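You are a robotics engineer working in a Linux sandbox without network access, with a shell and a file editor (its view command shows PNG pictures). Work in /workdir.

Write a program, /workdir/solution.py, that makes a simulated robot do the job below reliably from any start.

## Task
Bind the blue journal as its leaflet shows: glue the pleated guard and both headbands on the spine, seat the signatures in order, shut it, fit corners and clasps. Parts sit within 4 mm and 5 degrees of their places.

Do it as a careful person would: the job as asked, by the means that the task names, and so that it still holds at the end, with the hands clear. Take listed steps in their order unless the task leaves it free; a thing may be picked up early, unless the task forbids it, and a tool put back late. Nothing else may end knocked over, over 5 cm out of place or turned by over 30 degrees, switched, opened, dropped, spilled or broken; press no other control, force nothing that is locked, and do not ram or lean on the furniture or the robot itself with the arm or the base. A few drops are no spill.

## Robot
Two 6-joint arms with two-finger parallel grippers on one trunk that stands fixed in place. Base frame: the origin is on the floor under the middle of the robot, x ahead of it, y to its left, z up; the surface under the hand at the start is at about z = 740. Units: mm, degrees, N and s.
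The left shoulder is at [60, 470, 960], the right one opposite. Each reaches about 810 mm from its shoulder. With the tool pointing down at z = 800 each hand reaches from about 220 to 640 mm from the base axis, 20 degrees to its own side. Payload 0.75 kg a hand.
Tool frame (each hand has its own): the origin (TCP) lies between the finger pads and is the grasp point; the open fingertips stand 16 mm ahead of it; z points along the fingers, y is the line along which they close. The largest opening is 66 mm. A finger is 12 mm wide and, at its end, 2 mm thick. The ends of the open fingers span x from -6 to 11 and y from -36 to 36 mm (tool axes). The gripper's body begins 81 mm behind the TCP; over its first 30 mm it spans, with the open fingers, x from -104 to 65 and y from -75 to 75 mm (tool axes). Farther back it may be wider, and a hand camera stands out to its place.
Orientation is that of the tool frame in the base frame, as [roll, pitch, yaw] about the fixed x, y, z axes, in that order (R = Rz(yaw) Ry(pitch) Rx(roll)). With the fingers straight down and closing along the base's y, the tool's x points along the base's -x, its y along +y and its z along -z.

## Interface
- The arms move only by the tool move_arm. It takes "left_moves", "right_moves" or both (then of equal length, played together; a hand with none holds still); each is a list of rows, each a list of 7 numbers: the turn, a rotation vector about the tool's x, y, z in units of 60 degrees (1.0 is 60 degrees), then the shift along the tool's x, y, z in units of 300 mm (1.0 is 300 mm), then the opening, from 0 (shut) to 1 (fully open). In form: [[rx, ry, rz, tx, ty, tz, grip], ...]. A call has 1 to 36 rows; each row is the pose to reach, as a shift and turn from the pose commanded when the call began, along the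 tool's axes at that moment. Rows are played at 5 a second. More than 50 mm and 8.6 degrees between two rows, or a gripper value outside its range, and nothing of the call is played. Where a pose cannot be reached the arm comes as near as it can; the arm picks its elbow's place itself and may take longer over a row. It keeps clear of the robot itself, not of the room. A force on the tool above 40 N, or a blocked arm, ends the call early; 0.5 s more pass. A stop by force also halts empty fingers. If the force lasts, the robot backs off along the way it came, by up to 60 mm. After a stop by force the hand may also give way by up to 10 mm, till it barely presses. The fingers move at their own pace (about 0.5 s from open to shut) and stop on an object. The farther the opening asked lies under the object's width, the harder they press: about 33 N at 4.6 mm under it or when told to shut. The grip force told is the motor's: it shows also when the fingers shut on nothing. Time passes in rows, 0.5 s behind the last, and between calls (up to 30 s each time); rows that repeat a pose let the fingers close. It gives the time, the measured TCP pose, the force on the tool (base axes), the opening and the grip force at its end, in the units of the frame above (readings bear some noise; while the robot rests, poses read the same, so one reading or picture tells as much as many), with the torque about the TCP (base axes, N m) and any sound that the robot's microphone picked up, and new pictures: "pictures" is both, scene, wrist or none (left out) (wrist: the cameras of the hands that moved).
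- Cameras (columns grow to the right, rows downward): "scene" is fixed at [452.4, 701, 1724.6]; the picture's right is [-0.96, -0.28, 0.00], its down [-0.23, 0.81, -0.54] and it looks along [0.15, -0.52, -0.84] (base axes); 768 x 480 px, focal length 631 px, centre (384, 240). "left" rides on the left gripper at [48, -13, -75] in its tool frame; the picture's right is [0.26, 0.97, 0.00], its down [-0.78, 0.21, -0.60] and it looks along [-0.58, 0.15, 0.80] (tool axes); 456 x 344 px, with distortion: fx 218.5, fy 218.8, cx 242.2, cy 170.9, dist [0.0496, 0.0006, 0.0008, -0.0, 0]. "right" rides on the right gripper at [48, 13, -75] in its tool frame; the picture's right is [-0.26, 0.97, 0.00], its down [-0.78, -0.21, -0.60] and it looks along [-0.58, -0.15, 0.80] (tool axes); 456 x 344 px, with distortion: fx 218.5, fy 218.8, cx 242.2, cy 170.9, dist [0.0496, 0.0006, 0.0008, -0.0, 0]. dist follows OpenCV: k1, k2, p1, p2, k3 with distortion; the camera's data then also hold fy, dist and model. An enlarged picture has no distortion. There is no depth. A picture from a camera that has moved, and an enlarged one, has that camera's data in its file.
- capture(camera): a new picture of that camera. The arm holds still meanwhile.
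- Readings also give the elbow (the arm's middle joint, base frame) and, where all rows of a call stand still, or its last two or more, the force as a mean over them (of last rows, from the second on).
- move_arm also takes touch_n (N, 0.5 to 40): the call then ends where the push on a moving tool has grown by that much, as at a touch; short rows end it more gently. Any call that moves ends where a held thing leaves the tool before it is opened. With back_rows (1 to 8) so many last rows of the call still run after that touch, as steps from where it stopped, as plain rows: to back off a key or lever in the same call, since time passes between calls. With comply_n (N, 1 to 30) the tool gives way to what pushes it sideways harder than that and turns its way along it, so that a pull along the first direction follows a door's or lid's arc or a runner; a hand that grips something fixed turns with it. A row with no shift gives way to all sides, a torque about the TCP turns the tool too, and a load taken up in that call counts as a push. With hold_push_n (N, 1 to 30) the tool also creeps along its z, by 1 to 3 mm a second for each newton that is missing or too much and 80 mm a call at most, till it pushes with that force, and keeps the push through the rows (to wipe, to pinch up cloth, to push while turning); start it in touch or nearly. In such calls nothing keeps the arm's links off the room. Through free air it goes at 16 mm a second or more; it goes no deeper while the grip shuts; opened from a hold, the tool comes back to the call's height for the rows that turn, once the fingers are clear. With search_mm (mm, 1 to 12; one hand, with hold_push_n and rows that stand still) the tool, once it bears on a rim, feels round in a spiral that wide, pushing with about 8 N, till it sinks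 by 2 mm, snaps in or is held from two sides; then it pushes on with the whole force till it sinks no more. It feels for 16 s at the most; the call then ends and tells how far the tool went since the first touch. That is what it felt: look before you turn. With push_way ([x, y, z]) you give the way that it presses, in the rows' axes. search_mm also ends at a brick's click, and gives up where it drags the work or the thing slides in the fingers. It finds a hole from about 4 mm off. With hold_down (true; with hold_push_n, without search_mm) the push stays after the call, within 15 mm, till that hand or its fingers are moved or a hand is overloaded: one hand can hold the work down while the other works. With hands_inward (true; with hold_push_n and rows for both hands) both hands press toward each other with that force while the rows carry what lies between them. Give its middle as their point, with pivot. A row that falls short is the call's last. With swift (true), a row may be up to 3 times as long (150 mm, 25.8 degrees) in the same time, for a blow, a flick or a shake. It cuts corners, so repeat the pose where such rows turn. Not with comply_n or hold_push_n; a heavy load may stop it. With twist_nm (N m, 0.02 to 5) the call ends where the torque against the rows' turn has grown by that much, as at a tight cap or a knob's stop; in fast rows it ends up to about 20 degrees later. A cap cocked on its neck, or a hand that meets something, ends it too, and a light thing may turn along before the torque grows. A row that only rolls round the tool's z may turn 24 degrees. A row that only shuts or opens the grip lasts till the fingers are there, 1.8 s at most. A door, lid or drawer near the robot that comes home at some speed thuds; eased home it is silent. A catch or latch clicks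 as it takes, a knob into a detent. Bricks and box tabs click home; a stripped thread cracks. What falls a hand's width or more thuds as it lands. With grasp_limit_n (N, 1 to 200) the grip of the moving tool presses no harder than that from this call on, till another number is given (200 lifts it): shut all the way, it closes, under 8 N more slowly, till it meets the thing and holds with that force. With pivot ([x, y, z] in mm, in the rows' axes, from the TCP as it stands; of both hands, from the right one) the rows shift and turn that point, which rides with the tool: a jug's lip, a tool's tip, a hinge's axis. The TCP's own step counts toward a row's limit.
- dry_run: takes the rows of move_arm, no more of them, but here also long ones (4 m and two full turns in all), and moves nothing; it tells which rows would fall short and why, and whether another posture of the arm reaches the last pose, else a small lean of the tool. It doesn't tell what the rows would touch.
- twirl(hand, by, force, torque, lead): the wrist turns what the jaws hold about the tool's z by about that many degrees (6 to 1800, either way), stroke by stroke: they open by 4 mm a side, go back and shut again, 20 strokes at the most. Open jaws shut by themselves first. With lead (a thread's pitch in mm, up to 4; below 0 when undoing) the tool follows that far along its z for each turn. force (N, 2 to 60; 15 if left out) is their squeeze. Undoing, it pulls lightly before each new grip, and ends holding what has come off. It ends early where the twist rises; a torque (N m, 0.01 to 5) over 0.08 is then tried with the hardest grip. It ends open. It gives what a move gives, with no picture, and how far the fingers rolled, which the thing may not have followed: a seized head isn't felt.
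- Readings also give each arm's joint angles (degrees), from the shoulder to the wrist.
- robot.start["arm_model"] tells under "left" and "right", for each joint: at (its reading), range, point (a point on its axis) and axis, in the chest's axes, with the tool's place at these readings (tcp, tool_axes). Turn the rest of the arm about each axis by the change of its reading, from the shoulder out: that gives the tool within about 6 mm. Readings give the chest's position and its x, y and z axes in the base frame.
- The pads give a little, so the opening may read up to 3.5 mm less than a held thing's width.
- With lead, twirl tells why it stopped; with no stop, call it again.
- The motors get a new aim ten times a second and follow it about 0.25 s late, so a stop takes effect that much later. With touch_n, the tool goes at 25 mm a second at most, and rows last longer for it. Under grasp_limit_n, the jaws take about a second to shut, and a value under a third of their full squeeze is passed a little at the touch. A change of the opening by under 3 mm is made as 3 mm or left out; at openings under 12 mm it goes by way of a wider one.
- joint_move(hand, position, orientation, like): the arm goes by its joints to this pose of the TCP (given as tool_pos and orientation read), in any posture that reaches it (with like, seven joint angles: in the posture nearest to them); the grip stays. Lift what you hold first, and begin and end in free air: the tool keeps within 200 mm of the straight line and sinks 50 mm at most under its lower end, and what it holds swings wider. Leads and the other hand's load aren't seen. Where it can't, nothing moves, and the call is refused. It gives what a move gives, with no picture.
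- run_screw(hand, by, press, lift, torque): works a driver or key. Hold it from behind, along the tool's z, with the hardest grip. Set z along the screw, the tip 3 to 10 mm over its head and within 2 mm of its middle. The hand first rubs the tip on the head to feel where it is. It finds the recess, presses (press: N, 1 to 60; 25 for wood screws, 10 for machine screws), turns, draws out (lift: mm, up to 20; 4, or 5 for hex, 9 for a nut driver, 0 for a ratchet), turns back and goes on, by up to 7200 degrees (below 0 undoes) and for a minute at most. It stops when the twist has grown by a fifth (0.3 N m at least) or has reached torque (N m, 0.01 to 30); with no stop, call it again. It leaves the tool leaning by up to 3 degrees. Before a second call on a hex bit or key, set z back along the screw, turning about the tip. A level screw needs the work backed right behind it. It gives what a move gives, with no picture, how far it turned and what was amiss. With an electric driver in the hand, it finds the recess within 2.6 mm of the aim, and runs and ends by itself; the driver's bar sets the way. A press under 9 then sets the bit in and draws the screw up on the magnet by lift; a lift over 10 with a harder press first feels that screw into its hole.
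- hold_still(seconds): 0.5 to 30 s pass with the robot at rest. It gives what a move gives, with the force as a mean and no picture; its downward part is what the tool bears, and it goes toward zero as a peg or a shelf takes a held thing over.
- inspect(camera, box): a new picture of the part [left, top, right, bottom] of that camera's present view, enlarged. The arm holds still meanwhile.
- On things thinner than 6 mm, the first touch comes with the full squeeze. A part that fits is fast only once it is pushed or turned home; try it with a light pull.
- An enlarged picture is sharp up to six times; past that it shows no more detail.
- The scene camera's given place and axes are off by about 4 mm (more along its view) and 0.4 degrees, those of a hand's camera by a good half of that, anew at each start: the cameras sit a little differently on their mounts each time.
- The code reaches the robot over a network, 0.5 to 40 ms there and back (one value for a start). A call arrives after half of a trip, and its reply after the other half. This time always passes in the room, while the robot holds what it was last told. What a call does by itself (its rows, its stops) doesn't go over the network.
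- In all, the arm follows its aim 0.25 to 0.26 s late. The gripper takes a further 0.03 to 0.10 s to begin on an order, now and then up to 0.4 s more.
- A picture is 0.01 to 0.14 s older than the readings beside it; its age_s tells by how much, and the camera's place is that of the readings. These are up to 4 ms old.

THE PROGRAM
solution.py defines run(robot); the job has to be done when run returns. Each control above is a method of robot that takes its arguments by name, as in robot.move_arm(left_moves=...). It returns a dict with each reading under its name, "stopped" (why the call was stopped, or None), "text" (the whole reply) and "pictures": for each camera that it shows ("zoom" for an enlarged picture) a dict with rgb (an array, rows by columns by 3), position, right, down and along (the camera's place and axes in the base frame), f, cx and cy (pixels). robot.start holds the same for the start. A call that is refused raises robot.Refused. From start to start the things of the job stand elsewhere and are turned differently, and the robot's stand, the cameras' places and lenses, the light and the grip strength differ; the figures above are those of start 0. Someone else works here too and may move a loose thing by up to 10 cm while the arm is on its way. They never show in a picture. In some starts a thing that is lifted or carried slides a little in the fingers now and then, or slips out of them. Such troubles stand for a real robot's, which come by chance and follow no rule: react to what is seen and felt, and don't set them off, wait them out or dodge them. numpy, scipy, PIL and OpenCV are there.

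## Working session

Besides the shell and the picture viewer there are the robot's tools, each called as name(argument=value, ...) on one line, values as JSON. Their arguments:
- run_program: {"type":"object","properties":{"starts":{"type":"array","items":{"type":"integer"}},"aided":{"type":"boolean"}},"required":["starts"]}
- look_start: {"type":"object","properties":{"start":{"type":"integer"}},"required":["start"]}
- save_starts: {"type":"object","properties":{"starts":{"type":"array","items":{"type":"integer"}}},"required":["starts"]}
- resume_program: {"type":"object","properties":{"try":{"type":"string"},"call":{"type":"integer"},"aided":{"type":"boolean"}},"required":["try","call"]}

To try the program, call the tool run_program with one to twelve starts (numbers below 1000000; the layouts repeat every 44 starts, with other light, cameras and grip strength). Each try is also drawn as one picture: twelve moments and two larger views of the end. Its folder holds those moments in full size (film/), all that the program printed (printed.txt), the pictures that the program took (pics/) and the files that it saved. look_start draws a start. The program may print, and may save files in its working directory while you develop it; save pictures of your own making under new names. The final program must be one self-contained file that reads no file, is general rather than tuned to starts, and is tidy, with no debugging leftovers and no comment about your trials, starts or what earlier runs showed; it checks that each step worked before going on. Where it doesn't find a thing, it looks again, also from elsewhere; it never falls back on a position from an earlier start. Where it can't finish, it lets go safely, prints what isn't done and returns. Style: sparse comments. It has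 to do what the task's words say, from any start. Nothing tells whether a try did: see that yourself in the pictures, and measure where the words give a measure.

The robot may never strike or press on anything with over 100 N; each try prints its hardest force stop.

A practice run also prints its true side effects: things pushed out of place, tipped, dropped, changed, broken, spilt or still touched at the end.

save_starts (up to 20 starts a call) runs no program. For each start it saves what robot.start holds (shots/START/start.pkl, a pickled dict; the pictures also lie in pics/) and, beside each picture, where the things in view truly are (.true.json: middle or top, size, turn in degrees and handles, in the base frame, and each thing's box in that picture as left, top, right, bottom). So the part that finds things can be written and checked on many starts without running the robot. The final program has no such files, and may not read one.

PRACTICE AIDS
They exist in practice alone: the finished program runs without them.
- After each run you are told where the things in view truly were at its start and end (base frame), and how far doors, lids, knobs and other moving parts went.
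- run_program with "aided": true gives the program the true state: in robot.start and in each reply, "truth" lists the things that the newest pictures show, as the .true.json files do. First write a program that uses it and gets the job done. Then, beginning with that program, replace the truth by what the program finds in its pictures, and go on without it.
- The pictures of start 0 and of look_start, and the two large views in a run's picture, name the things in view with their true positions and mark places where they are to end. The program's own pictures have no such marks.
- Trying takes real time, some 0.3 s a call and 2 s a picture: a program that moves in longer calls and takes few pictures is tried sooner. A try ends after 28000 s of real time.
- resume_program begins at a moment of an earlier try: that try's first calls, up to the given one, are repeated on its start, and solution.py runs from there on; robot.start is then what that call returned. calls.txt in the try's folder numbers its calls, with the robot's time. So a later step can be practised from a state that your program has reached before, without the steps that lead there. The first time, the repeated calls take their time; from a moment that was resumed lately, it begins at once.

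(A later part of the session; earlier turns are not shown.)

```bash
cd /workdir; ./lg 72 'SPY|letgo|Trouble|Error' 200 | sed -E 's/ est=.*//; s/miss=\[([^ ]+ [^ ]+ [^ ]+)[^]]*\]/\1/; s/what=//; s/  SPY//' | tr '\n' ';' | sed 's/; bring/\nbring/g'; echo; python3 t70.py 052
```

```text
 start 1183 89.7 90.2; waited 1306 89.7 90.2
bring 1359 89.6 90.1; lower 1365 89.6 90.5;  letgo -0.2 0.7 2.7 clasp; release 1368 89.6 90.5
bring 1418 89.6 90.5; lower 1424 89.6 90.6;  letgo 0 0.5 1.3 clasp; release 1428 89.6 90.6
bring 1500 89.3 90.9; lower 1503 89.3 90.9
bring 1525 89.3 90.9; lower 1532 89.5 90.7;  letgo 0.5 -0.1 0.1 corner; release 1536 89.5 90.7
bring 1587 89.5 90.7; lower 1595 89.5 90.7;  letgo -0.3 0.3 -0.2 corner; release 1598 89.5 90.7
bring 1647 89.5 90.7; lower 1654 89.4 90.7;  letgo -0.5 0.2 1.0 corner; release 1657 89.4 90.7
bring 1706 89.4 90.7; lower 1713 89.7 90.5;  letgo 0.5 -0.1 3.0 corner; release 1716 89.7 90.5; waited 1841 89.7 90.5;
052_start72 G 1.0,-.0T1 z10 B(out) 0.5,0.9 cov 90.5 89.7 | S 1.0,-3.4T4 .0,-3.2T4 -.0,-3.0T3 -.0,-2.8T4 1.0,-2.6T3 | C .0,.9 .0,1.1 | K max 1.9 n4 z[100, 105]
```

```bash
cd /workdir && wc -l src/*.py && cat src/i_job.py
```

```text
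    86 src/a_geom.py
   400 src/b_fit.py
    83 src/c_models.py
    45 src/d_kin.py
   279 src/e_hand.py
   253 src/f_bench.py
   278 src/g_find.py
   330 src/h_grasp.py
   476 src/i_job.py
  2230 total


# ---------------------------------------------------------------- the job

# The lines of glue for each place on the spine, and how far the bottle leans outward there to clear the guard.
BEADS = {'guard': [((-65, 8), (65, 8), 0), ((-65, -8), (65, -8), 0)],
         **{('band', way): [((81 * way, -13), (81 * way, 14), 25 * way)] for way in (1, -1)}}
OPEN_TIME = 250
# How far over its place a headband is at most meant to be let go, for the fingers to clear the guard.
BAND_DROP = {1: 5.5, -1: 3.5}
HALF_TURN = pose(R=rot(180 * Z))
WORKING_REACH = 560
SHUT = 90.3


def amiss(part, goals):
    """How far a part is from the nearest of its goals, in mm and degrees."""
    return min(((np.linalg.norm(part.middle - apply(T, part.shape.middle)), np.linalg.norm(gap_between(part.T, T)[3:]))
                for T in goals), key=sum)


class Job(Handler):
    def __init__(self, robot):
        super().__init__(robot)
        small = spread((0.7, 0.7, 0.3), 0.7)
        for y, (x, yaw) in product(STANDS, ((-140, 180), (-50, 0))):
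            self.add('corner', CORNER, pose([x, y, 14], rot(yaw * Z)), small, spread(0.15, 0.3))
        self.bottle = self.add('glue bottle', BOTTLE, pose([*HOLDER, DECK + 12.3]), spread((0.7, 0.7, 0.3), (1, 1, 0.01)))
        self.signatures = [self.add(f'{colour} signature', SIGNATURES[colour], pose([-10, y, DECK]),
                                    spread((2, 0.6, 0.05), (3, 0.05, 0.4)), spread((0.4, 0.1, 0.02), (0.4, 0.01, 0.1)))
                           for colour, y in zip(ORDER, RACK)]
        self.home, self.upset, self.glued = None, False, {}
        self.fitted, self.flaws = {}, []

    def steps(self):
        steps = [('finding the binding board', self.begin), ('tidying the parts', partial(self.attempt, self.tidy, 3)),
                 ('laying out guard and headbands', self.lay_out), ('the pleated guard', self.fit_guard)]
        steps += [('a headband', partial(self.fit_band, way)) for way in (1, -1)]
        steps += [(f'the {colour} signature', partial(self.seat, k)) for k, colour in enumerate(ORDER)]
        steps += [(f'shutting the {cover.name}', partial(self.shut, hand, cover)) for hand, cover in zip(self.hands, self.covers)]
        steps += [('squaring the boards', partial(self.square, 0.7))]
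        steps += [('a clasp', partial(self.fit_clasp, x)) for x in (32, -32)]
        steps += [('a corner', partial(self.fit_corner, cover, way)) for cover in self.covers for way in (1, -1)]
        return steps + [('the last squaring of the boards', partial(self.square, 0))]

    # -- getting ready

    def begin(self):
        for hand in self.hands:
            hand.find_mount()
        self.find(self.board, self.marks(), 240, (-8, -4, 0, 4, 8))
        self.park()
        self.find_board(8, (0,))
        self.table.T = self.board.T
        self.read_rack(self.signatures)

    def tidy(self):
        """Parts that would be pushed aside or be hard to get at once the binding board is moved go to free places on it.

        Those behind it can wait."""
        self.put_away()
        self.survey()
        for part in self.things():
            if part in self.parts and part.shape in LOOSE and part.parent is self.board:
                x = apply(part.local, part.shape.middle)[0]
                if not self.settled(part) or (x < -100 and self.cramped(part)):
                    self.rearrange(part, 12 if x > 100 else np.inf)

    def cramped(self, part):
        now, self.board.T = self.board.T, self.berth(self.right)
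        plan = self.plan(self.right, part, [part.T])
        self.board.T = now
        return plan.awkwardness > 5

    def berth(self, hand):
        """A place for the binding board where the hand reaches the spine well."""
        if np.linalg.norm((self.board.p - shoulder(hand.side))[:2]) < WORKING_REACH + 22:
            return self.board.T
        x = max(self.table.p[0] - 115, 365)
        y = shoulder(1)[1] - np.sqrt(WORKING_REACH ** 2 - min(x - shoulder(1)[0], 480) ** 2)
        return pose([x, hand.side * y * (y > 20), LEVEL])

    def station(self, hand):
        if not np.allclose(self.berth(hand), self.board.T):
            self.put_away()
            self.home = self.board.T if self.home is None else self.home
            self.drag(self.berth(hand))

    def spare(self, shape):
        """The parts of that kind that are not fitted yet; one that sits badly comes before the others."""
        parts = [part for part in self.of(shape) if part not in self.fitted.values()]
        return [part for part in parts if part.parent is self.spine] or parts

    def ready(self, shape, goals, count=1):
        """Plans, best first, to bring that many spare parts to one of the goals; awkward parts are laid down afresh."""
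        for limit in (6, 9, np.inf, np.inf):
            self.need({shape} & set(LOOSE))
            plans = sorted(((self.plan(self.right, part, goals, yielding=self.covers * (shape is CLASP)), part) for part in self.spare(shape)),
                           key=lambda option: option[0].cost)[:count]
            awkward = [part for plan, part in plans if plan.awkwardness >= limit or (shape in LOOSE and part.R[2, 2] < 0.999)]
            if plans and not awkward:
                return plans
            if shape in LOOSE and not any(self.rearrange(part) for part in awkward) and limit > 6:
                self.doubt(awkward[0])
        if shape in LOOSE:
            self.slide_back()
            self.tidy()
        raise Trouble('there is no way to take the part')

    def band_goals(self, way, up=0):
        """A headband stands against the guard's end."""
        x = 79.7 + max(way * sum(guard.local[0, 3] for guard in self.of(GUARD) if guard.parent is self.spine), 0)
        return [self.spine.T @ pose([way * x, 0, up]) @ turn for turn in (np.eye(4), HALF_TURN)]

    def guard_goals(self):
        return [self.spine.T, self.spine.T @ HALF_TURN]

    def lay_out(self):
        """Makes sure that guard and headbands can go straight on once the glue is laid."""
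        self.station(self.right)
        self.put_away()
        self.need(LOOSE)
        self.ready(GUARD, self.guard_goals())
        dummy = Body('guard', GUARD, parent=self.spine)
        self.obstacles.append(dummy)
        try:
            self.ready(BAND, self.band_goals(1, BAND_DROP[1]))
            self.ready(BAND, self.band_goals(-1, BAND_DROP[-1]), 2)
        finally:
            self.obstacles.remove(dummy)

    # -- the steps

    def put_away(self, but=None):
        """Puts back what the hands hold, unless it is of that kind."""
        for hand in self.hands:
            part = hand.held
            if part and part.shape is not but:
                self.set_down(hand, self.place_for(hand) if part.shape in LOOSE else part.origin, 40 if part is self.bottle else 24)

    def fetch(self, shape, goals):
        """Gets a part of that kind into the right hand; gives the index of the goal that suits the grip."""
        hand = self.right
        self.station(hand)
        self.put_away(but=shape)
        if hand.held:
            poses = [goal @ inv(hand.held.local) for goal in goals()]
            for k in np.argsort([strain(hand, T) for T in poses]):
                if strain(hand, poses[k]) < 40 and self.room(hand, poses[k], but=[hand.held] + self.covers, most=1) > -1:
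                    return k
            self.put_away()
        plan, part = self.ready(shape, goals())[0]
        self.take(hand, part, plan.grip, *((15, 50) if shape is BOTTLE else ()))
        return plan.goal

    def glue_age(self, place):
        return self.right.reply['clock'] - min(self.glued.get(bead, -np.inf) for bead in BEADS[place])

    def glue(self, places):
        for bead in (bead for place in places for bead in BEADS[place]):
            if self.right.reply['clock'] - self.glued.get(bead, -np.inf) > 70:
                for height in (1.5, 0.7, 0):
                    self.lay_bead(bead, height)
                    laid = self.right.reply['clock']
                    if self.shows_glue(bead):
                        break
                else:
                    self.flaws.append('the glue does not show everywhere')
                self.glued[bead] = laid
        self.put_away()

    def lay_bead(self, bead, height):
        hand, (A, B) = self.right, (np.r_[end, height] for end in bead[:2])
        turns, run = [rot(bead[2] * Y) @ rot(yaw * Z) for yaw in range(0, 360, 15)], 5 * unit(B - A)
        R = turns[self.fetch(BOTTLE, lambda: [self.spine.T @ pose(B, R) for R in turns])]
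< truncated lines 227-242 >
...+ np.outer([-2, 0, 2], np.cross(Z, unit(B - A)))[:, None]
            blue = np.log(view.sample(view.project(apply(self.spine.T, lines))[0])[..., 2] + 14)
            return sorted(piece.mean(1).max() for piece in np.array_split(np.abs(blue - cv2.blur(blue, (15, 1))), pieces, 1))

        A, B = (np.r_[end, 1] for end in bead[:2])
        bare = np.array([(A + B) / 2 * [0.7, 0, 0] + [x, 37, 0] for x in (-20, 20)])
        eyes = self.watch(self.right, apply(self.spine.T, (A + B) / 2), self.right.meant, 70 + 1.3 * max(bead[2], 0))
        spots = [apply(self.spine.T, np.vstack([A, B, bare])), self.bottle.corners]
        view, pieces = self.see(eyes[::-1], self.bottle, [self.spine], spots).views[1], 2 if bead[2] else 5
        self.note('glue', view, bead=1000 * np.array(ripples(A, B, pieces)), bare=1000 * np.array(ripples(*bare, 3)))
        return ripples(A, B, pieces)[(pieces - 1) // 2] > 2 * ripples(*bare, 3)[1] + 0.003

    def fit(self, place, shape, goals, up, also=(), drop=lambda: 0, end=0):
        """Fits a part of that kind at one of the goals, which are one and the same place turned about.

        It is lowered from up and drops the last bit, so that it lies flat when the glue takes. At an end of the spine it
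        comes down beside the guard and is then pushed against it."""
        hand = self.right
        glued = place in BEADS
        if place not in self.fitted:
            if glued and self.glue_age(place) > OPEN_TIME - 75:
                self.glue([other for other in BEADS if other not in self.fitted and (other == 'guard') == (place == 'guard')])
            k = self.fetch(shape, lambda: [above(T, drop()) for T in goals()])
            part, push = hand.held, -end * self.spine.R[:, 0]
            beside = pose(-2.5 * push)
            for slack in (1.3, 1.8, np.inf):
                self.bring(hand, lambda: beside @ goals()[k], up, also)
                if glued and self.glue_age(place) > OPEN_TIME:
                    raise Trouble('the glue has stood too long')
                T = goals()[k] @ inv(part.local)
                self.note('age', None, age=self.glue_age(place) if glued else 0, drop=drop())
                if self.lower(hand, beside @ T, drop()) and (not glued or self.edge_over(hand, pose(push) @ T, push) < slack):
                    break
                hand.line(above(beside @ T, up + 6), 5)
            else:
                raise Trouble(f'the {part.name} did not go on')
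            self.note('letgo', None, part=part, miss=gap_between(hand.tool.T, T))
            self.spine.cov = self.spine.cov + FLAT * abs(end)
            self.fitted[place] = part
            self.release(hand, self.spine)
            part.cov, part.play = spread((1, 1, 0.5), (0.3, 0.3, 1)), spread((0.2, 0.2, 0.05), (0.03, 0.03, 0.2))
            part.stray = spread(4, 10)
        part = self.fitted[place]
        eyes = self.watch(hand, apply(goals()[0], shape.middle), hand.meant)
        fit = self.look(eyes, [part, self.spine, *also], close_ups(shape, [part.T]))
        mm, degrees = amiss(part, goals())
        self.note('fitted', None, part=part, share=fit.share(part), mm=mm, degrees=degrees)
        if mm > 3.5 or degrees > 4.5 or fit.share(part) < 0.3:
            if glued and mm < 6 and degrees < 30 and fit.share(part) >= 0.3:
                self.flaws.append(f'the {part.name} is not quite in its place')
            else:
                del self.fitted[place]
                if fit.share(part) < 0.3:
                    part.attach(self.board)
                    self.doubt(part)
                raise Trouble(f'the {part.name} does not sit right')

    def fit_guard(self):
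        self.fit('guard', GUARD, self.guard_goals, 10, drop=lambda: 3.5)
        guard = self.fitted['guard']
        if abs(heading(guard.local)) > 90:
            guard.local = guard.local @ HALF_TURN
        guard.play, guard.stray = spread(0.03, 0.03), spread(1, 1)

    def fit_band(self, way):
        hand = self.right

        def drop():
            """As low as the fingers clear the guard."""
            for up in np.arange(3.5, 8, 0.5) if hand.held and hand.held.shape is BAND else ():
                T = max((T @ inv(hand.held.local) for T in self.band_goals(way, up)), key=hand.ease)
                if self.room(hand, pose(0.7 * way * self.spine.R[:, 0]) @ T, but=[hand.held], most=1) > 0.1 or up > 7:
                    return up
            return BAND_DROP[way]

        self.fit(('band', way), BAND, lambda: self.band_goals(way), 21, self.of(GUARD), drop, way)

    def fit_clasp(self, x):
        def goals():
            middle = np.mean([apply(cover.T, [0, 112.3, -2]) for cover in self.covers], 0)
            return [pose(middle, self.spine.R) @ pose(x * X) @ turn for turn in (np.eye(4), HALF_TURN)]

        self.fit(('clasp', x), CLASP, goals, 24, self.covers)

    def fit_corner(self, cover, way):
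        turn = rot(-90 * X) @ rot(90 * (1 - way) * Z)
        self.fit((cover, way), CORNER, lambda: [cover.T @ pose([85 * way, 112, -2], turn)], 28, self.covers)

    def seat(self, k):
        """One end goes into the pleat first and slides up to the guard's end wall; then the other end fits, too."""
        hand, signature, guard = self.left, self.signatures[k], self.fitted['guard']
        way = 1 if self.spine.local[0, 3] < 0 else -1
        slot = lambda x, z, tilt: guard.T @ pose([way * (73 + x), PITCH * (2 - k), z], rot(way * tilt * Y)) @ pose(-way * 73 * X)
        self.station(hand)
        if signature not in self.fitted:
            if hand.held is not signature:
                plan = self.plan(hand, signature, [slot(0, 6, 2)], lift=45)
                if plan.grip is None:
                    raise Trouble(f'there is no way to take the {signature.name}')
                self.take(hand, signature, plan.grip)
            for last in (False, False, True):
                self.bring(hand, lambda: slot(-3.5, 9.5, 3.5), 14, [guard] * (k == 0), np.array([0, 5.0, -6]))
                for waypoint in ((-3.5, 9.5, 3.5), (1, 9.5, 3.5), (1, 8, 0), (0.5, 5, 0)):
                    hand.step(slot(*waypoint) @ inv(signature.local))
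                    blocked = hand.tool.p[2] - hand.meant[2, 3] > 4
                    if blocked:
                        break
                self.note('seat', None, part=signature, miss=gap_between(signature.T, slot(0, 4.3, 0)))
                if not blocked:
                    break
                hand.shift(25 * Z, 6)
                if last:
                    raise Trouble(f'the {signature.name} does not go in')
            self.fitted[signature] = signature
            self.release(hand, guard)
            signature.cov = spread(1, (3, 1, 1))
        eyes = self.watch(hand, signature.middle, hand.meant)
        fit = self.look(eyes, [signature, self.spine], [signature.corners])
        signature.cov = spread(1.2, (2, 0.5, 0.5))
        mm, degrees = amiss(signature, [slot(0, 4.3, 0)])
        self.note('seated', None, part=signature, share=fit.share(signature), mm=mm, degrees=degrees, d=gap_between(signature.T, slot(0, 4.3, 0)))
        if mm > 4 or degrees > 5 or fit.share(signature) < 0.3:
            del self.fitted[signature]
            raise Trouble(f'the {signature.name} does not sit right')

    def hinge(self, cover):
        return pose(R=rot(180 * self.covers.index(cover) * Z)) @ pose(23 * Y)

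    def angle(self, cover):
        return rotvec((inv(self.hinge(cover)) @ cover.local)[:3, :3])[0]

    def shut(self, hand, cover):
        """The lower finger of the open hand goes under the board's edge as a ramp and lifts it round."""
        def at(angle, manner, back=0, under=0):
            x, yaw, slope, roll = manner
            R = rot(yaw * hand.side * Z) @ rot(slope * X) @ np.c_[-X, -Z, -Y] @ rot(roll * Z)
            tip = np.array([PINCH[0], -33 * np.sign(R[2, 1]), 16])
            p = rot(angle * X) @ [x * hand.side, 112 if angle < slope else 94, -4] + 18 * R[:, 2] * (angle < slope)
            return self.spine.T @ self.hinge(cover) @ pose(p - R @ tip - back * R[:, 2] - under * Z, R)

        def cost(manner):
            ease = min(hand.ease(at(angle, manner)) for angle in (0, 30, 60, 90))
            room = min(self.room(hand, at(first, manner, back, 3), 66) for back in (0, 15, 30))
            return 80 / max(ease, 0.01) + 3 / max(room, 0.01) + abs(manner[0]) / 30 + manner[1] / 20

        self.station(hand)
        first = min(max(self.angle(cover), 0), 80)
        manner = min(product((0, -20, -50, 20), (0, 15), (35, 40, 45), (0, 180)), key=cost)
        self.note('shut', None, manner=manner, cost=cost(manner))
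        if self.apart(hand, at(90, manner)) < APART:
            self.travel(hand.mate, self.parking(hand.mate, [0]))
        hand.jaws(66)
        self.travel(hand, above(at(first, manner, 35, 3), 30))
        if self.measure_angle(hand, cover) < first - 5 or first + 5 < self.angle(cover) < 80:
            raise Trouble(f'the {cover.name} has swung')
        hand.settle(at(first, manner, 30, 3), tries=2)
        hand.line(at(first, manner, 0, 3), 5)
        out = self.spine.R[:, 1] * hand.side
        for angles in np.array_split(np.linspace(first, 90, int((90 - first) / 2.5) + 2), 3):
            hand.follow([hand.joints_for(at(angle, manner)) for angle in angles])
        hand.step(at(SHUT + 0.3, manner))
        hand.shift(25 * out, 4)
        hand.shift(30 * Z)
        cover.local = self.hinge(cover) @ pose(R=rot(89 * X))
        cover.cov = 4 * cover.play
        if self.measure_angle(hand, cover) < 86:
            raise Trouble(f'the {cover.name} is not upright')

    def square(self, tolerance):
        """Boards that lean by more than that are pressed upright between the fingers."""
        self.station(self.right)
        for limit in (tolerance, 1.2, 2):
            for hand, cover, angle in zip(self.hands, self.covers, self.sight_boards()):
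                if angle < 87.8 and ('clasp', 32) not in self.fitted:
                    self.shut(hand, cover)
            if all(abs(self.angle(cover) - SHUT) < limit for cover in self.covers):
                return
            self.press_boards(self.right)
        raise Trouble('the boards do not stay upright')

    def sight_boards(self):
        """Their angles, seen from the end of the journal."""
        T = self.viewpoint(self.right, apply(self.spine.T, [-85, 0, 50]), 190, 45, 0)
        if T is None:
            raise Trouble('the end of the journal cannot be seen')
        self.travel(self.right, T)
        for body in [self.spine] + self.covers:
            body.cov = body.cov + 3 * body.play
        self.look([self.right], [self.spine] + self.covers, [apply(self.spine.T, box((-85, -60), 35, (-6, 116)))])
        self.note('square', None, angles=[self.angle(cover) for cover in self.covers])
        return [self.angle(cover) for cover in self.covers]

    def press_boards(self, hand):
        grip = self.plan(hand, self.spine, [self.spine.T], [Hold((0, 0, 107), Y, 54, 0)], yielding=self.covers).grip
        if grip is None:
            raise Trouble('there is no way to take the boards')
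        at = lambda up: over(self.spine.T @ grip.pose, up)
        hand.jaws(66)
        eyes = self.watch(hand, at(0)[:3, 3], at(0))
        self.travel(hand, self.hover(hand, at(0), 30))
        hand.settle(at(16), (at(0) - at(12))[:3, 3], tries=1)
        self.look(eyes, [self.spine] + self.covers, [at(0)[:3, 3] + box(45, 45, 25)])
        hand.settle(at(16), (at(0) - at(12))[:3, 3])
        for up in (12, 8, 4, 0):
            hand.step(at(up))
        hand.jaws(52.6)
        self.note('pressed', None, miss=gap_between(hand.tool.T, at(0)), gap=hand.gap)
        hand.jaws(66)
        hand.line(self.hover(hand, at(0), 35), 6)
        for cover in self.covers:
            cover.local = self.hinge(cover) @ pose(R=rot(SHUT * X))

    def measure_angle(self, hand, cover):
        fit = self.look([hand], [cover, self.spine], [cover.corners])
        options = [(fit.share(cover), cover.local)]
        for angle in range(0, 96, 4) if fit.share(cover) < 0.45 else ():
            cover.local = self.hinge(cover) @ pose(R=rot(angle * X))
            prior = cover.T, 9 * turned(cover.play, self.spine.R)
            options.append((refine(fit.views, [cover], self.everything(), {cover: prior}).share() - 0.1, cover.local))
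        cover.local = max(options, key=lambda option: option[0])[1]
        self.note('cover', None, share=fit.share(cover), angle=self.angle(cover))
        return self.angle(cover)

    # -- when things go wrong, and at the end

    def withdraw(self, hand):
        """Up and away from the bench, wherever things may now be."""
        if hand.dropped:
            part, hand.held = hand.held, None
            part.attach(self.board)
            part.local, part.cov, part.play = part.origin, spread(2, 3), spread(0.3, 0.4)
            self.doubt(part)
        if not hand.held and hand.grip == 0:
            hand.relax()
            hand.jaws(hand.gap + 7)
        hand.step(hand.tool.T)
        if self.bottom(hand, hand.tool.T) < self.top() + 20:
            hand.line(self.hover(hand, hand.meant, 45), 8)
            hand.line(self.raised(hand, hand.meant, self.top() + 25), 18)

    def recover(self):
        for hand in self.hands:
            self.withdraw(hand)
        self.park()
        before, lay, case = self.board.T, self.spine.local, [b for b in self.things() if b.rides(self.spine)]
        self.find_board(130, range(-21, 22, 3), case)
        if np.abs(gap_between(self.board.T, before)).max() > 5:
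            self.unsettle()
        self.find(self.spine, case, 110, range(-30, 31, 5))
        if np.abs(gap_between(self.spine.local, lay)).max() < 3:
            self.spine.local = lay
        self.spine.cov = self.spine.cov + self.spine.play
        self.upset = False

    def attempt(self, step, tries=5):
        for _ in range(tries):
            try:
                if self.upset:
                    self.recover()
                step()
                return True
            except (Trouble, self.robot.Refused, np.linalg.LinAlgError) as trouble:
                print(f'Trouble: {trouble}')
                self.upset = True
        return False

    def slide_back(self):
        self.put_away()
        if self.home is not None and np.abs(gap_between(self.home, self.board.T)).max() > 15:
            self.drag(self.home)

    def work(self):
        steps, undone = self.steps(), []
        for k, (_, step) in enumerate(steps):
            if not self.attempt(step):
                undone = [name for name, _ in steps[k:]]
                break
        if not self.attempt(self.slide_back, 3):
            undone.append('putting things back')
        self.attempt(self.park, 2)
        undone += self.flaws
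        print('Not done: ' + '; '.join(undone) if undone else 'The journal is bound.')


def run(robot):
    Job(robot).work()
```

```bash
cd /workdir && sed -n 155,178p src/i_job.py; cat dbg.py; cat build.sh; cat t70.py
```

```text
    def glue_age(self, place):
        return self.right.reply['clock'] - min(self.glued.get(bead, -np.inf) for bead in BEADS[place])

    def glue(self, places):
        for bead in (bead for place in places for bead in BEADS[place]):
            if self.right.reply['clock'] - self.glued.get(bead, -np.inf) > 70:
                for height in (1.5, 0.7, 0):
                    self.lay_bead(bead, height)
                    laid = self.right.reply['clock']
                    if self.shows_glue(bead):
                        break
                else:
                    self.flaws.append('the glue does not show everywhere')
                self.glued[bead] = laid
        self.put_away()

    def lay_bead(self, bead, height):
        hand, (A, B) = self.right, (np.r_[end, height] for end in bead[:2])
        turns, run = [rot(bead[2] * Y) @ rot(yaw * Z) for yaw in range(0, 360, 15)], 5 * unit(B - A)
        R = turns[self.fetch(BOTTLE, lambda: [self.spine.T @ pose(B, R) for R in turns])]
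        self.bring(hand, lambda: self.spine.T @ pose(A - run, R), 5, self.of(GUARD) * bool(bead[2]), 1.5 * run - 7 * Z)
        at = lambda p: self.spine.T @ pose(p, R) @ inv(self.bottle.local)
        for p in (A - run / 2 + 2.5 * Z, A):


import pickle, time, io, traceback, os
np.set_printoptions(precision=2,suppress=True,linewidth=190)
DOWNS=[];LOG=[];TAG=[''];_f=open('log.txt','w');_print=print
def print(*a):
    _print(*a,file=_f,flush=True)
    if str(a[0]).startswith(('Not done','The journal')): _print(*a)
def jpg(rgb,q=93): return cv2.imencode('.jpg',rgb,[1,q])[1]
def overlay(v,edges):
    im=cv2.resize(v.rgb,None,fx=1.5,fy=1.5,interpolation=cv2.INTER_CUBIC) if v.size[0]<600 else v.rgb.copy();S=im.shape[1]/v.size[0]
    for e in edges:
        if e.view is v:
            for (a,b),w in zip(v.project(e.points())[0],e.match(1.0)[1]): cv2.circle(im,(int(((a+.5)*S-.5)*16),int(((b+.5)*S-.5)*16)),16,(0,255,0) if w>.5 else (255,0,255),-1,cv2.LINE_AA,4)
    return im
def keep(name,v,b,edges=None,**k):
    LOG.append(dict(name=f'{len(LOG)}:{TAG[0]}:{name}',pic=dict(jpg=jpg(v.rgb),f=v.f,cx=v.centre[0]+.5,cy=v.centre[1]+.5),cam=v.camera.T.copy(),shown=jpg(overlay(v,edges),80) if edges else None,world=[(x.name,x.T.copy()) for x in b.everything()],**k))
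def dump(): pickle.dump(LOG,open('log.pkl','wb'))
def f6(d): return '['+' '.join(f'{a:.1f}' for a in d)+']'
def fmt(x): return x if isinstance(x,str) else f6(x) if np.ndim(x) else f'{x:.2f}'
def brief(b,p):
    T=inv(b.board.T)@p.T
    return f"{p.name} {f6(apply(T,p.shape.middle))} y{np.degrees(np.arctan2(T[1,1],T[0,1]))%180:.0f} T{np.degrees(np.arccos(min(T[2,2],1))):.0f}"
def _note(self,kind,v,hand=None,**k):
    if kind=='locate':
        if k['share']<.62 or np.abs(k['d'][:3]).max()>5: print('  loc',len(LOG),hand.name,round(k['share'],2),int(k['n']),f6(k['d']))
        if k['share']<=.5: keep('lost',v,self)
    elif kind=='down': DOWNS.append(k['miss'])
    elif kind=='look':
        keep(kind,v,self,k['fit'].edges)
        if k['last']: print(f'  look{len(LOG)-1}',round(k['fit'].share(),2),*[f"| {f.name} {k['fit'].share(f):.2f} {f6(gap_between(f.local,k['was'][f]))}" if isinstance(f,Body) else '| tool '+f6(gap_between(f.T,T)) for f,(T,c) in k['priors'].items()])
    elif kind in('lead','second'):
        es=outline([v],[k['part']],self.things());[e.measure(4) for e in es];keep(kind,v,self,es,spot=k['spot']);print(' ',kind,len(LOG)-1,f"{k['score']:.2f}",f6(k['spot'][:2]),brief(self,k['part']))
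    else:
        p=k.pop('part',None)
        if DOWNS: print('  down',*['%.0f:%.1f,%.1f,%.1f'%tuple(d) for d in DOWNS]);DOWNS.clear()
        if p:
            k['what']=p.name.split()[-1]
            near=[t for t in LATEST if p.name.split()[-1] in t['name'] and np.linalg.norm(t['centre']-p.middle)<25]
            if near:
                t=min(near,key=lambda t:np.linalg.norm(t['centre']-p.middle));k['est']=f"{f6(p.middle)}{f6(rotvec(p.R@rot(-heading(p.T)*Z))[:2])}";k['true']=f"{f6(t['centre'])}y{t['yaw']:.0f}T{t['tilt']}"
        print(' ',kind,*[f'{a}={fmt(x)}' for a,x in k.items()],*(['true',[TRUE[n]['now'] for n in sorted(TRUE)[::-1]]] if TRUE and int(TAG[0])>10 and kind in('cover','square','fitted') else []))
        if v is not None: keep(kind,v,self)
Bench.note=_note
def alltruth(robot):
    out=[]
    for c in('scene','left','right'):
        for t in robot.capture(camera=c).get('truth',[]):
            if not any(t['name']==u['name'] and np.abs(np.subtract(t['centre'],u['centre'])).max()<2 for u in out): out.append(t)
    return out
TRUE={};LATEST=[];DRAG=[0];_drag=Job.drag
def _dragging(b,g):
    DRAG[0]=1
    try: _drag(b,g)
    finally: DRAG[0]=0;TRUE.clear()
Job.drag=_dragging
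class Proxy:
    def __init__(s,robot,n=0): s.r=robot;s.n=n;s.start=robot.start;s.Refused=robot.Refused
    def __getattr__(s,k):
        f=getattr(s.r,k)
        def g(**a):
            try: out=f(**a)
            except s.Refused as e: print('  >> REFUSED',k,str(e)[:200]);raise
            s.n+=1
            if out.get('truth'): LATEST[:]=out['truth']
            for t in out.get('truth',[]):
                if 'pivot' in t:
                    o=TRUE.get(t['name']);TRUE[t['name']]=t
                    if o and t['name']=='case front board' and np.abs(np.subtract(o['pivot'],t['pivot'])).max()>4 and not DRAG[0]: print('  >> CASE MOVED',s.n,k,o['pivot'],t['pivot'])
            extra=[x for x in out['text'].split('\n') if x and not x.startswith(('left','right','chest','clock','picture','zoom','stops so far'))] if k in('move_arm','joint_move','hold_still') else []
            if extra or out.get('stopped'): print('  >>',s.n,k,out.get('stopped') or '',' / '.join(extra)[:200])
            return out
        return g
def _shapes():
    d={k:v for k,v in globals().items() if isinstance(v,Shape)};d.update({'s'+k:v for k,v in SIGNATURES.items()});d.update(f0=FINGERS[0],f1=FINGERS[1]);return d
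def save(b,name,**extra):
    names={id(v):k for k,v in _shapes().items()};names[id(b.robot)]='robot';f=io.BytesIO()
    class P(pickle.Pickler):
        def persistent_id(s,o):
            if isinstance(o,type) and o.__name__ in globals() and globals()[o.__name__] is o and o.__module__==Frame.__module__: return 'class:'+o.__name__
            return names.get(id(o))
    st={k:v for k,v in b.robot.start.items() if k!='truth'};st['pictures']={c:{**p,'rgb':np.zeros(p['rgb'].shape[:2]+(0,))} for c,p in st['pictures'].items()}
    for h in b.hands: h.reply={k:v for k,v in h.reply.items() if k not in('pictures','truth')}
    P(f).dump((b.__dict__,st,b.robot.n,extra));open(f'ck_{name}.pkl','wb').write(f.getvalue())
def load(robot,path):
    p=Proxy(robot);d=_shapes();d['robot']=p
    class U(pickle.Unpickler):
        def persistent_load(s,k): return globals()[k[6:]] if k.startswith('class:') else d[k]
    b=object.__new__(Job);b.__dict__,p.start,p.n,extra=U(open('/workdir/runs/'+path,'rb')).load();b.left.read(robot.start) if 'left_tool_pos' in robot.start else 0;return b
_steps=Job.steps;FIRST=[0];LAST=[99]
def _logged(b):
    def wrap(k,name,step):
        def go():
            TAG[0]=str(k);save(b,f'{k}_{b.robot.n}');print(f"== {k} {name} call {b.robot.n} clock {b.left.reply['clock']:.0f} cpu {time.process_time():.0f}")
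            try: step()
            except Trouble as e: print('  at',' < '.join(f'{x.name}:{x.lineno}' for x in traceback.extract_tb(e.__traceback__)[:0:-1][:6]));keep('trouble',b.scene_view(),b);raise
            if k==1: print('  parts',*[brief(b,p)+';' for p in b.parts if p.shape in LOOSE])
        return go
    return [(n,wrap(k,n,s)) for k,(n,s) in enumerate(_steps(b))][FIRST[0]:LAST[0]+1]
Job.steps=_logged
def verdict(b):
    """true end state relative to the case"""
    T=alltruth(b.robot);pickle.dump(T,open('truth.pkl','wb'))
    for t in T: print('  T',t['name'],t['centre'],t.get('yaw'),t.get('tilt'),t.get('now',''))
def finish(b):
    try:
        b.work();print(f"== end clock {b.left.reply['clock']:.0f} cpu {time.process_time():.0f}")
        keep('end',b.scene_view(apply(b.spine.T,box(90,40,(0,120)))),b)
        if AIDED[0]: verdict(b)
    except Exception: print(traceback.format_exc());raise
    finally: dump()
AIDED=[0]
def run(robot):
    AIDED[0]='truth' in robot.start
    finish(Job(Proxy(robot)))
#!/bin/bash
cd /workdir; cat src/[a-y]_*.py "$@" > solution.py; python3 -m py_compile solution.py
import pickle,glob,sys,numpy as np
for d in sorted(sum((glob.glob(f'runs/{a}_start*') for a in sys.argv[1:]),[])):
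    try: T=pickle.load(open(d+'/truth.pkl','rb'))
    except Exception: continue
    cov=[t for t in T if 'pivot' in t and 'case' in t['name']];g=[t for t in T if 'guard' in t['name']]
    if not cov: continue
    sg=lambda t:1 if 'front' in t['name'] else -1
    a=np.mean([np.arctan2(t['axis'][1]*sg(t),t['axis'][0]*sg(t)) for t in cov])
    K=np.array([t['centre'] for t in T if 'corner' in t['name']])
    if len(K)==4 and K[:,2].min()>850: m=K.mean(0);far=K[:,0]>m[0];v=K[far].mean(0)-K[~far].mean(0);a=(a+np.arctan2(v[1],v[0]))/2
    R=np.array([[np.cos(a),np.sin(a),0],[-np.sin(a),np.cos(a),0],[0,0,1]])
    o=np.mean([np.array(t['pivot'])-23*sg(t)*R[1] for t in cov]+[np.array(t['centre'])+[0,0,2] for t in T if t['name']=='blue journal case'],0)
    rel=lambda t:R@(np.array(t['centre'])-o)
    f=lambda t,n=(0,0):('%.1f,%.1f'%tuple((rel(t)[:2]-n)*1)).replace('0.','.')+(f"T{t['tilt']}" if t['tilt'] else '')
    S={'red':14.4,'yel':7.2,'gre':0,'blu':-7.2,'pur':-14.4}
    print(d[5:],'G',*[f(t)+' z%.0f'%rel(t)[2] for t in g],'B(out)',*['%.1f,%.1f'%(abs(rel(t)[0])-81.5,rel(t)[1])+(f"T{t['tilt']}" if t['tilt'] else '') for t in T if 'headband' in t['name']],'cov',*[t['now'] for t in cov],
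      '| S',*[f(t,(0,S[t['name'][:3]])) for t in T if 'signature' in t['name']],
      '| C',*[f(t,(32*np.sign(rel(t)[0]),0)) for t in T if 'clasp' in t['name']],'| K max %.1f n%d z%s'%(max(np.hypot(*(np.abs(rel(t)[:2])-[74.5,24.3])) for t in T if 'corner' in t['name']),len(K),sorted({round(rel(t)[2]) for t in T if 'corner' in t['name'] or 'clasp' in t['name']})))
```

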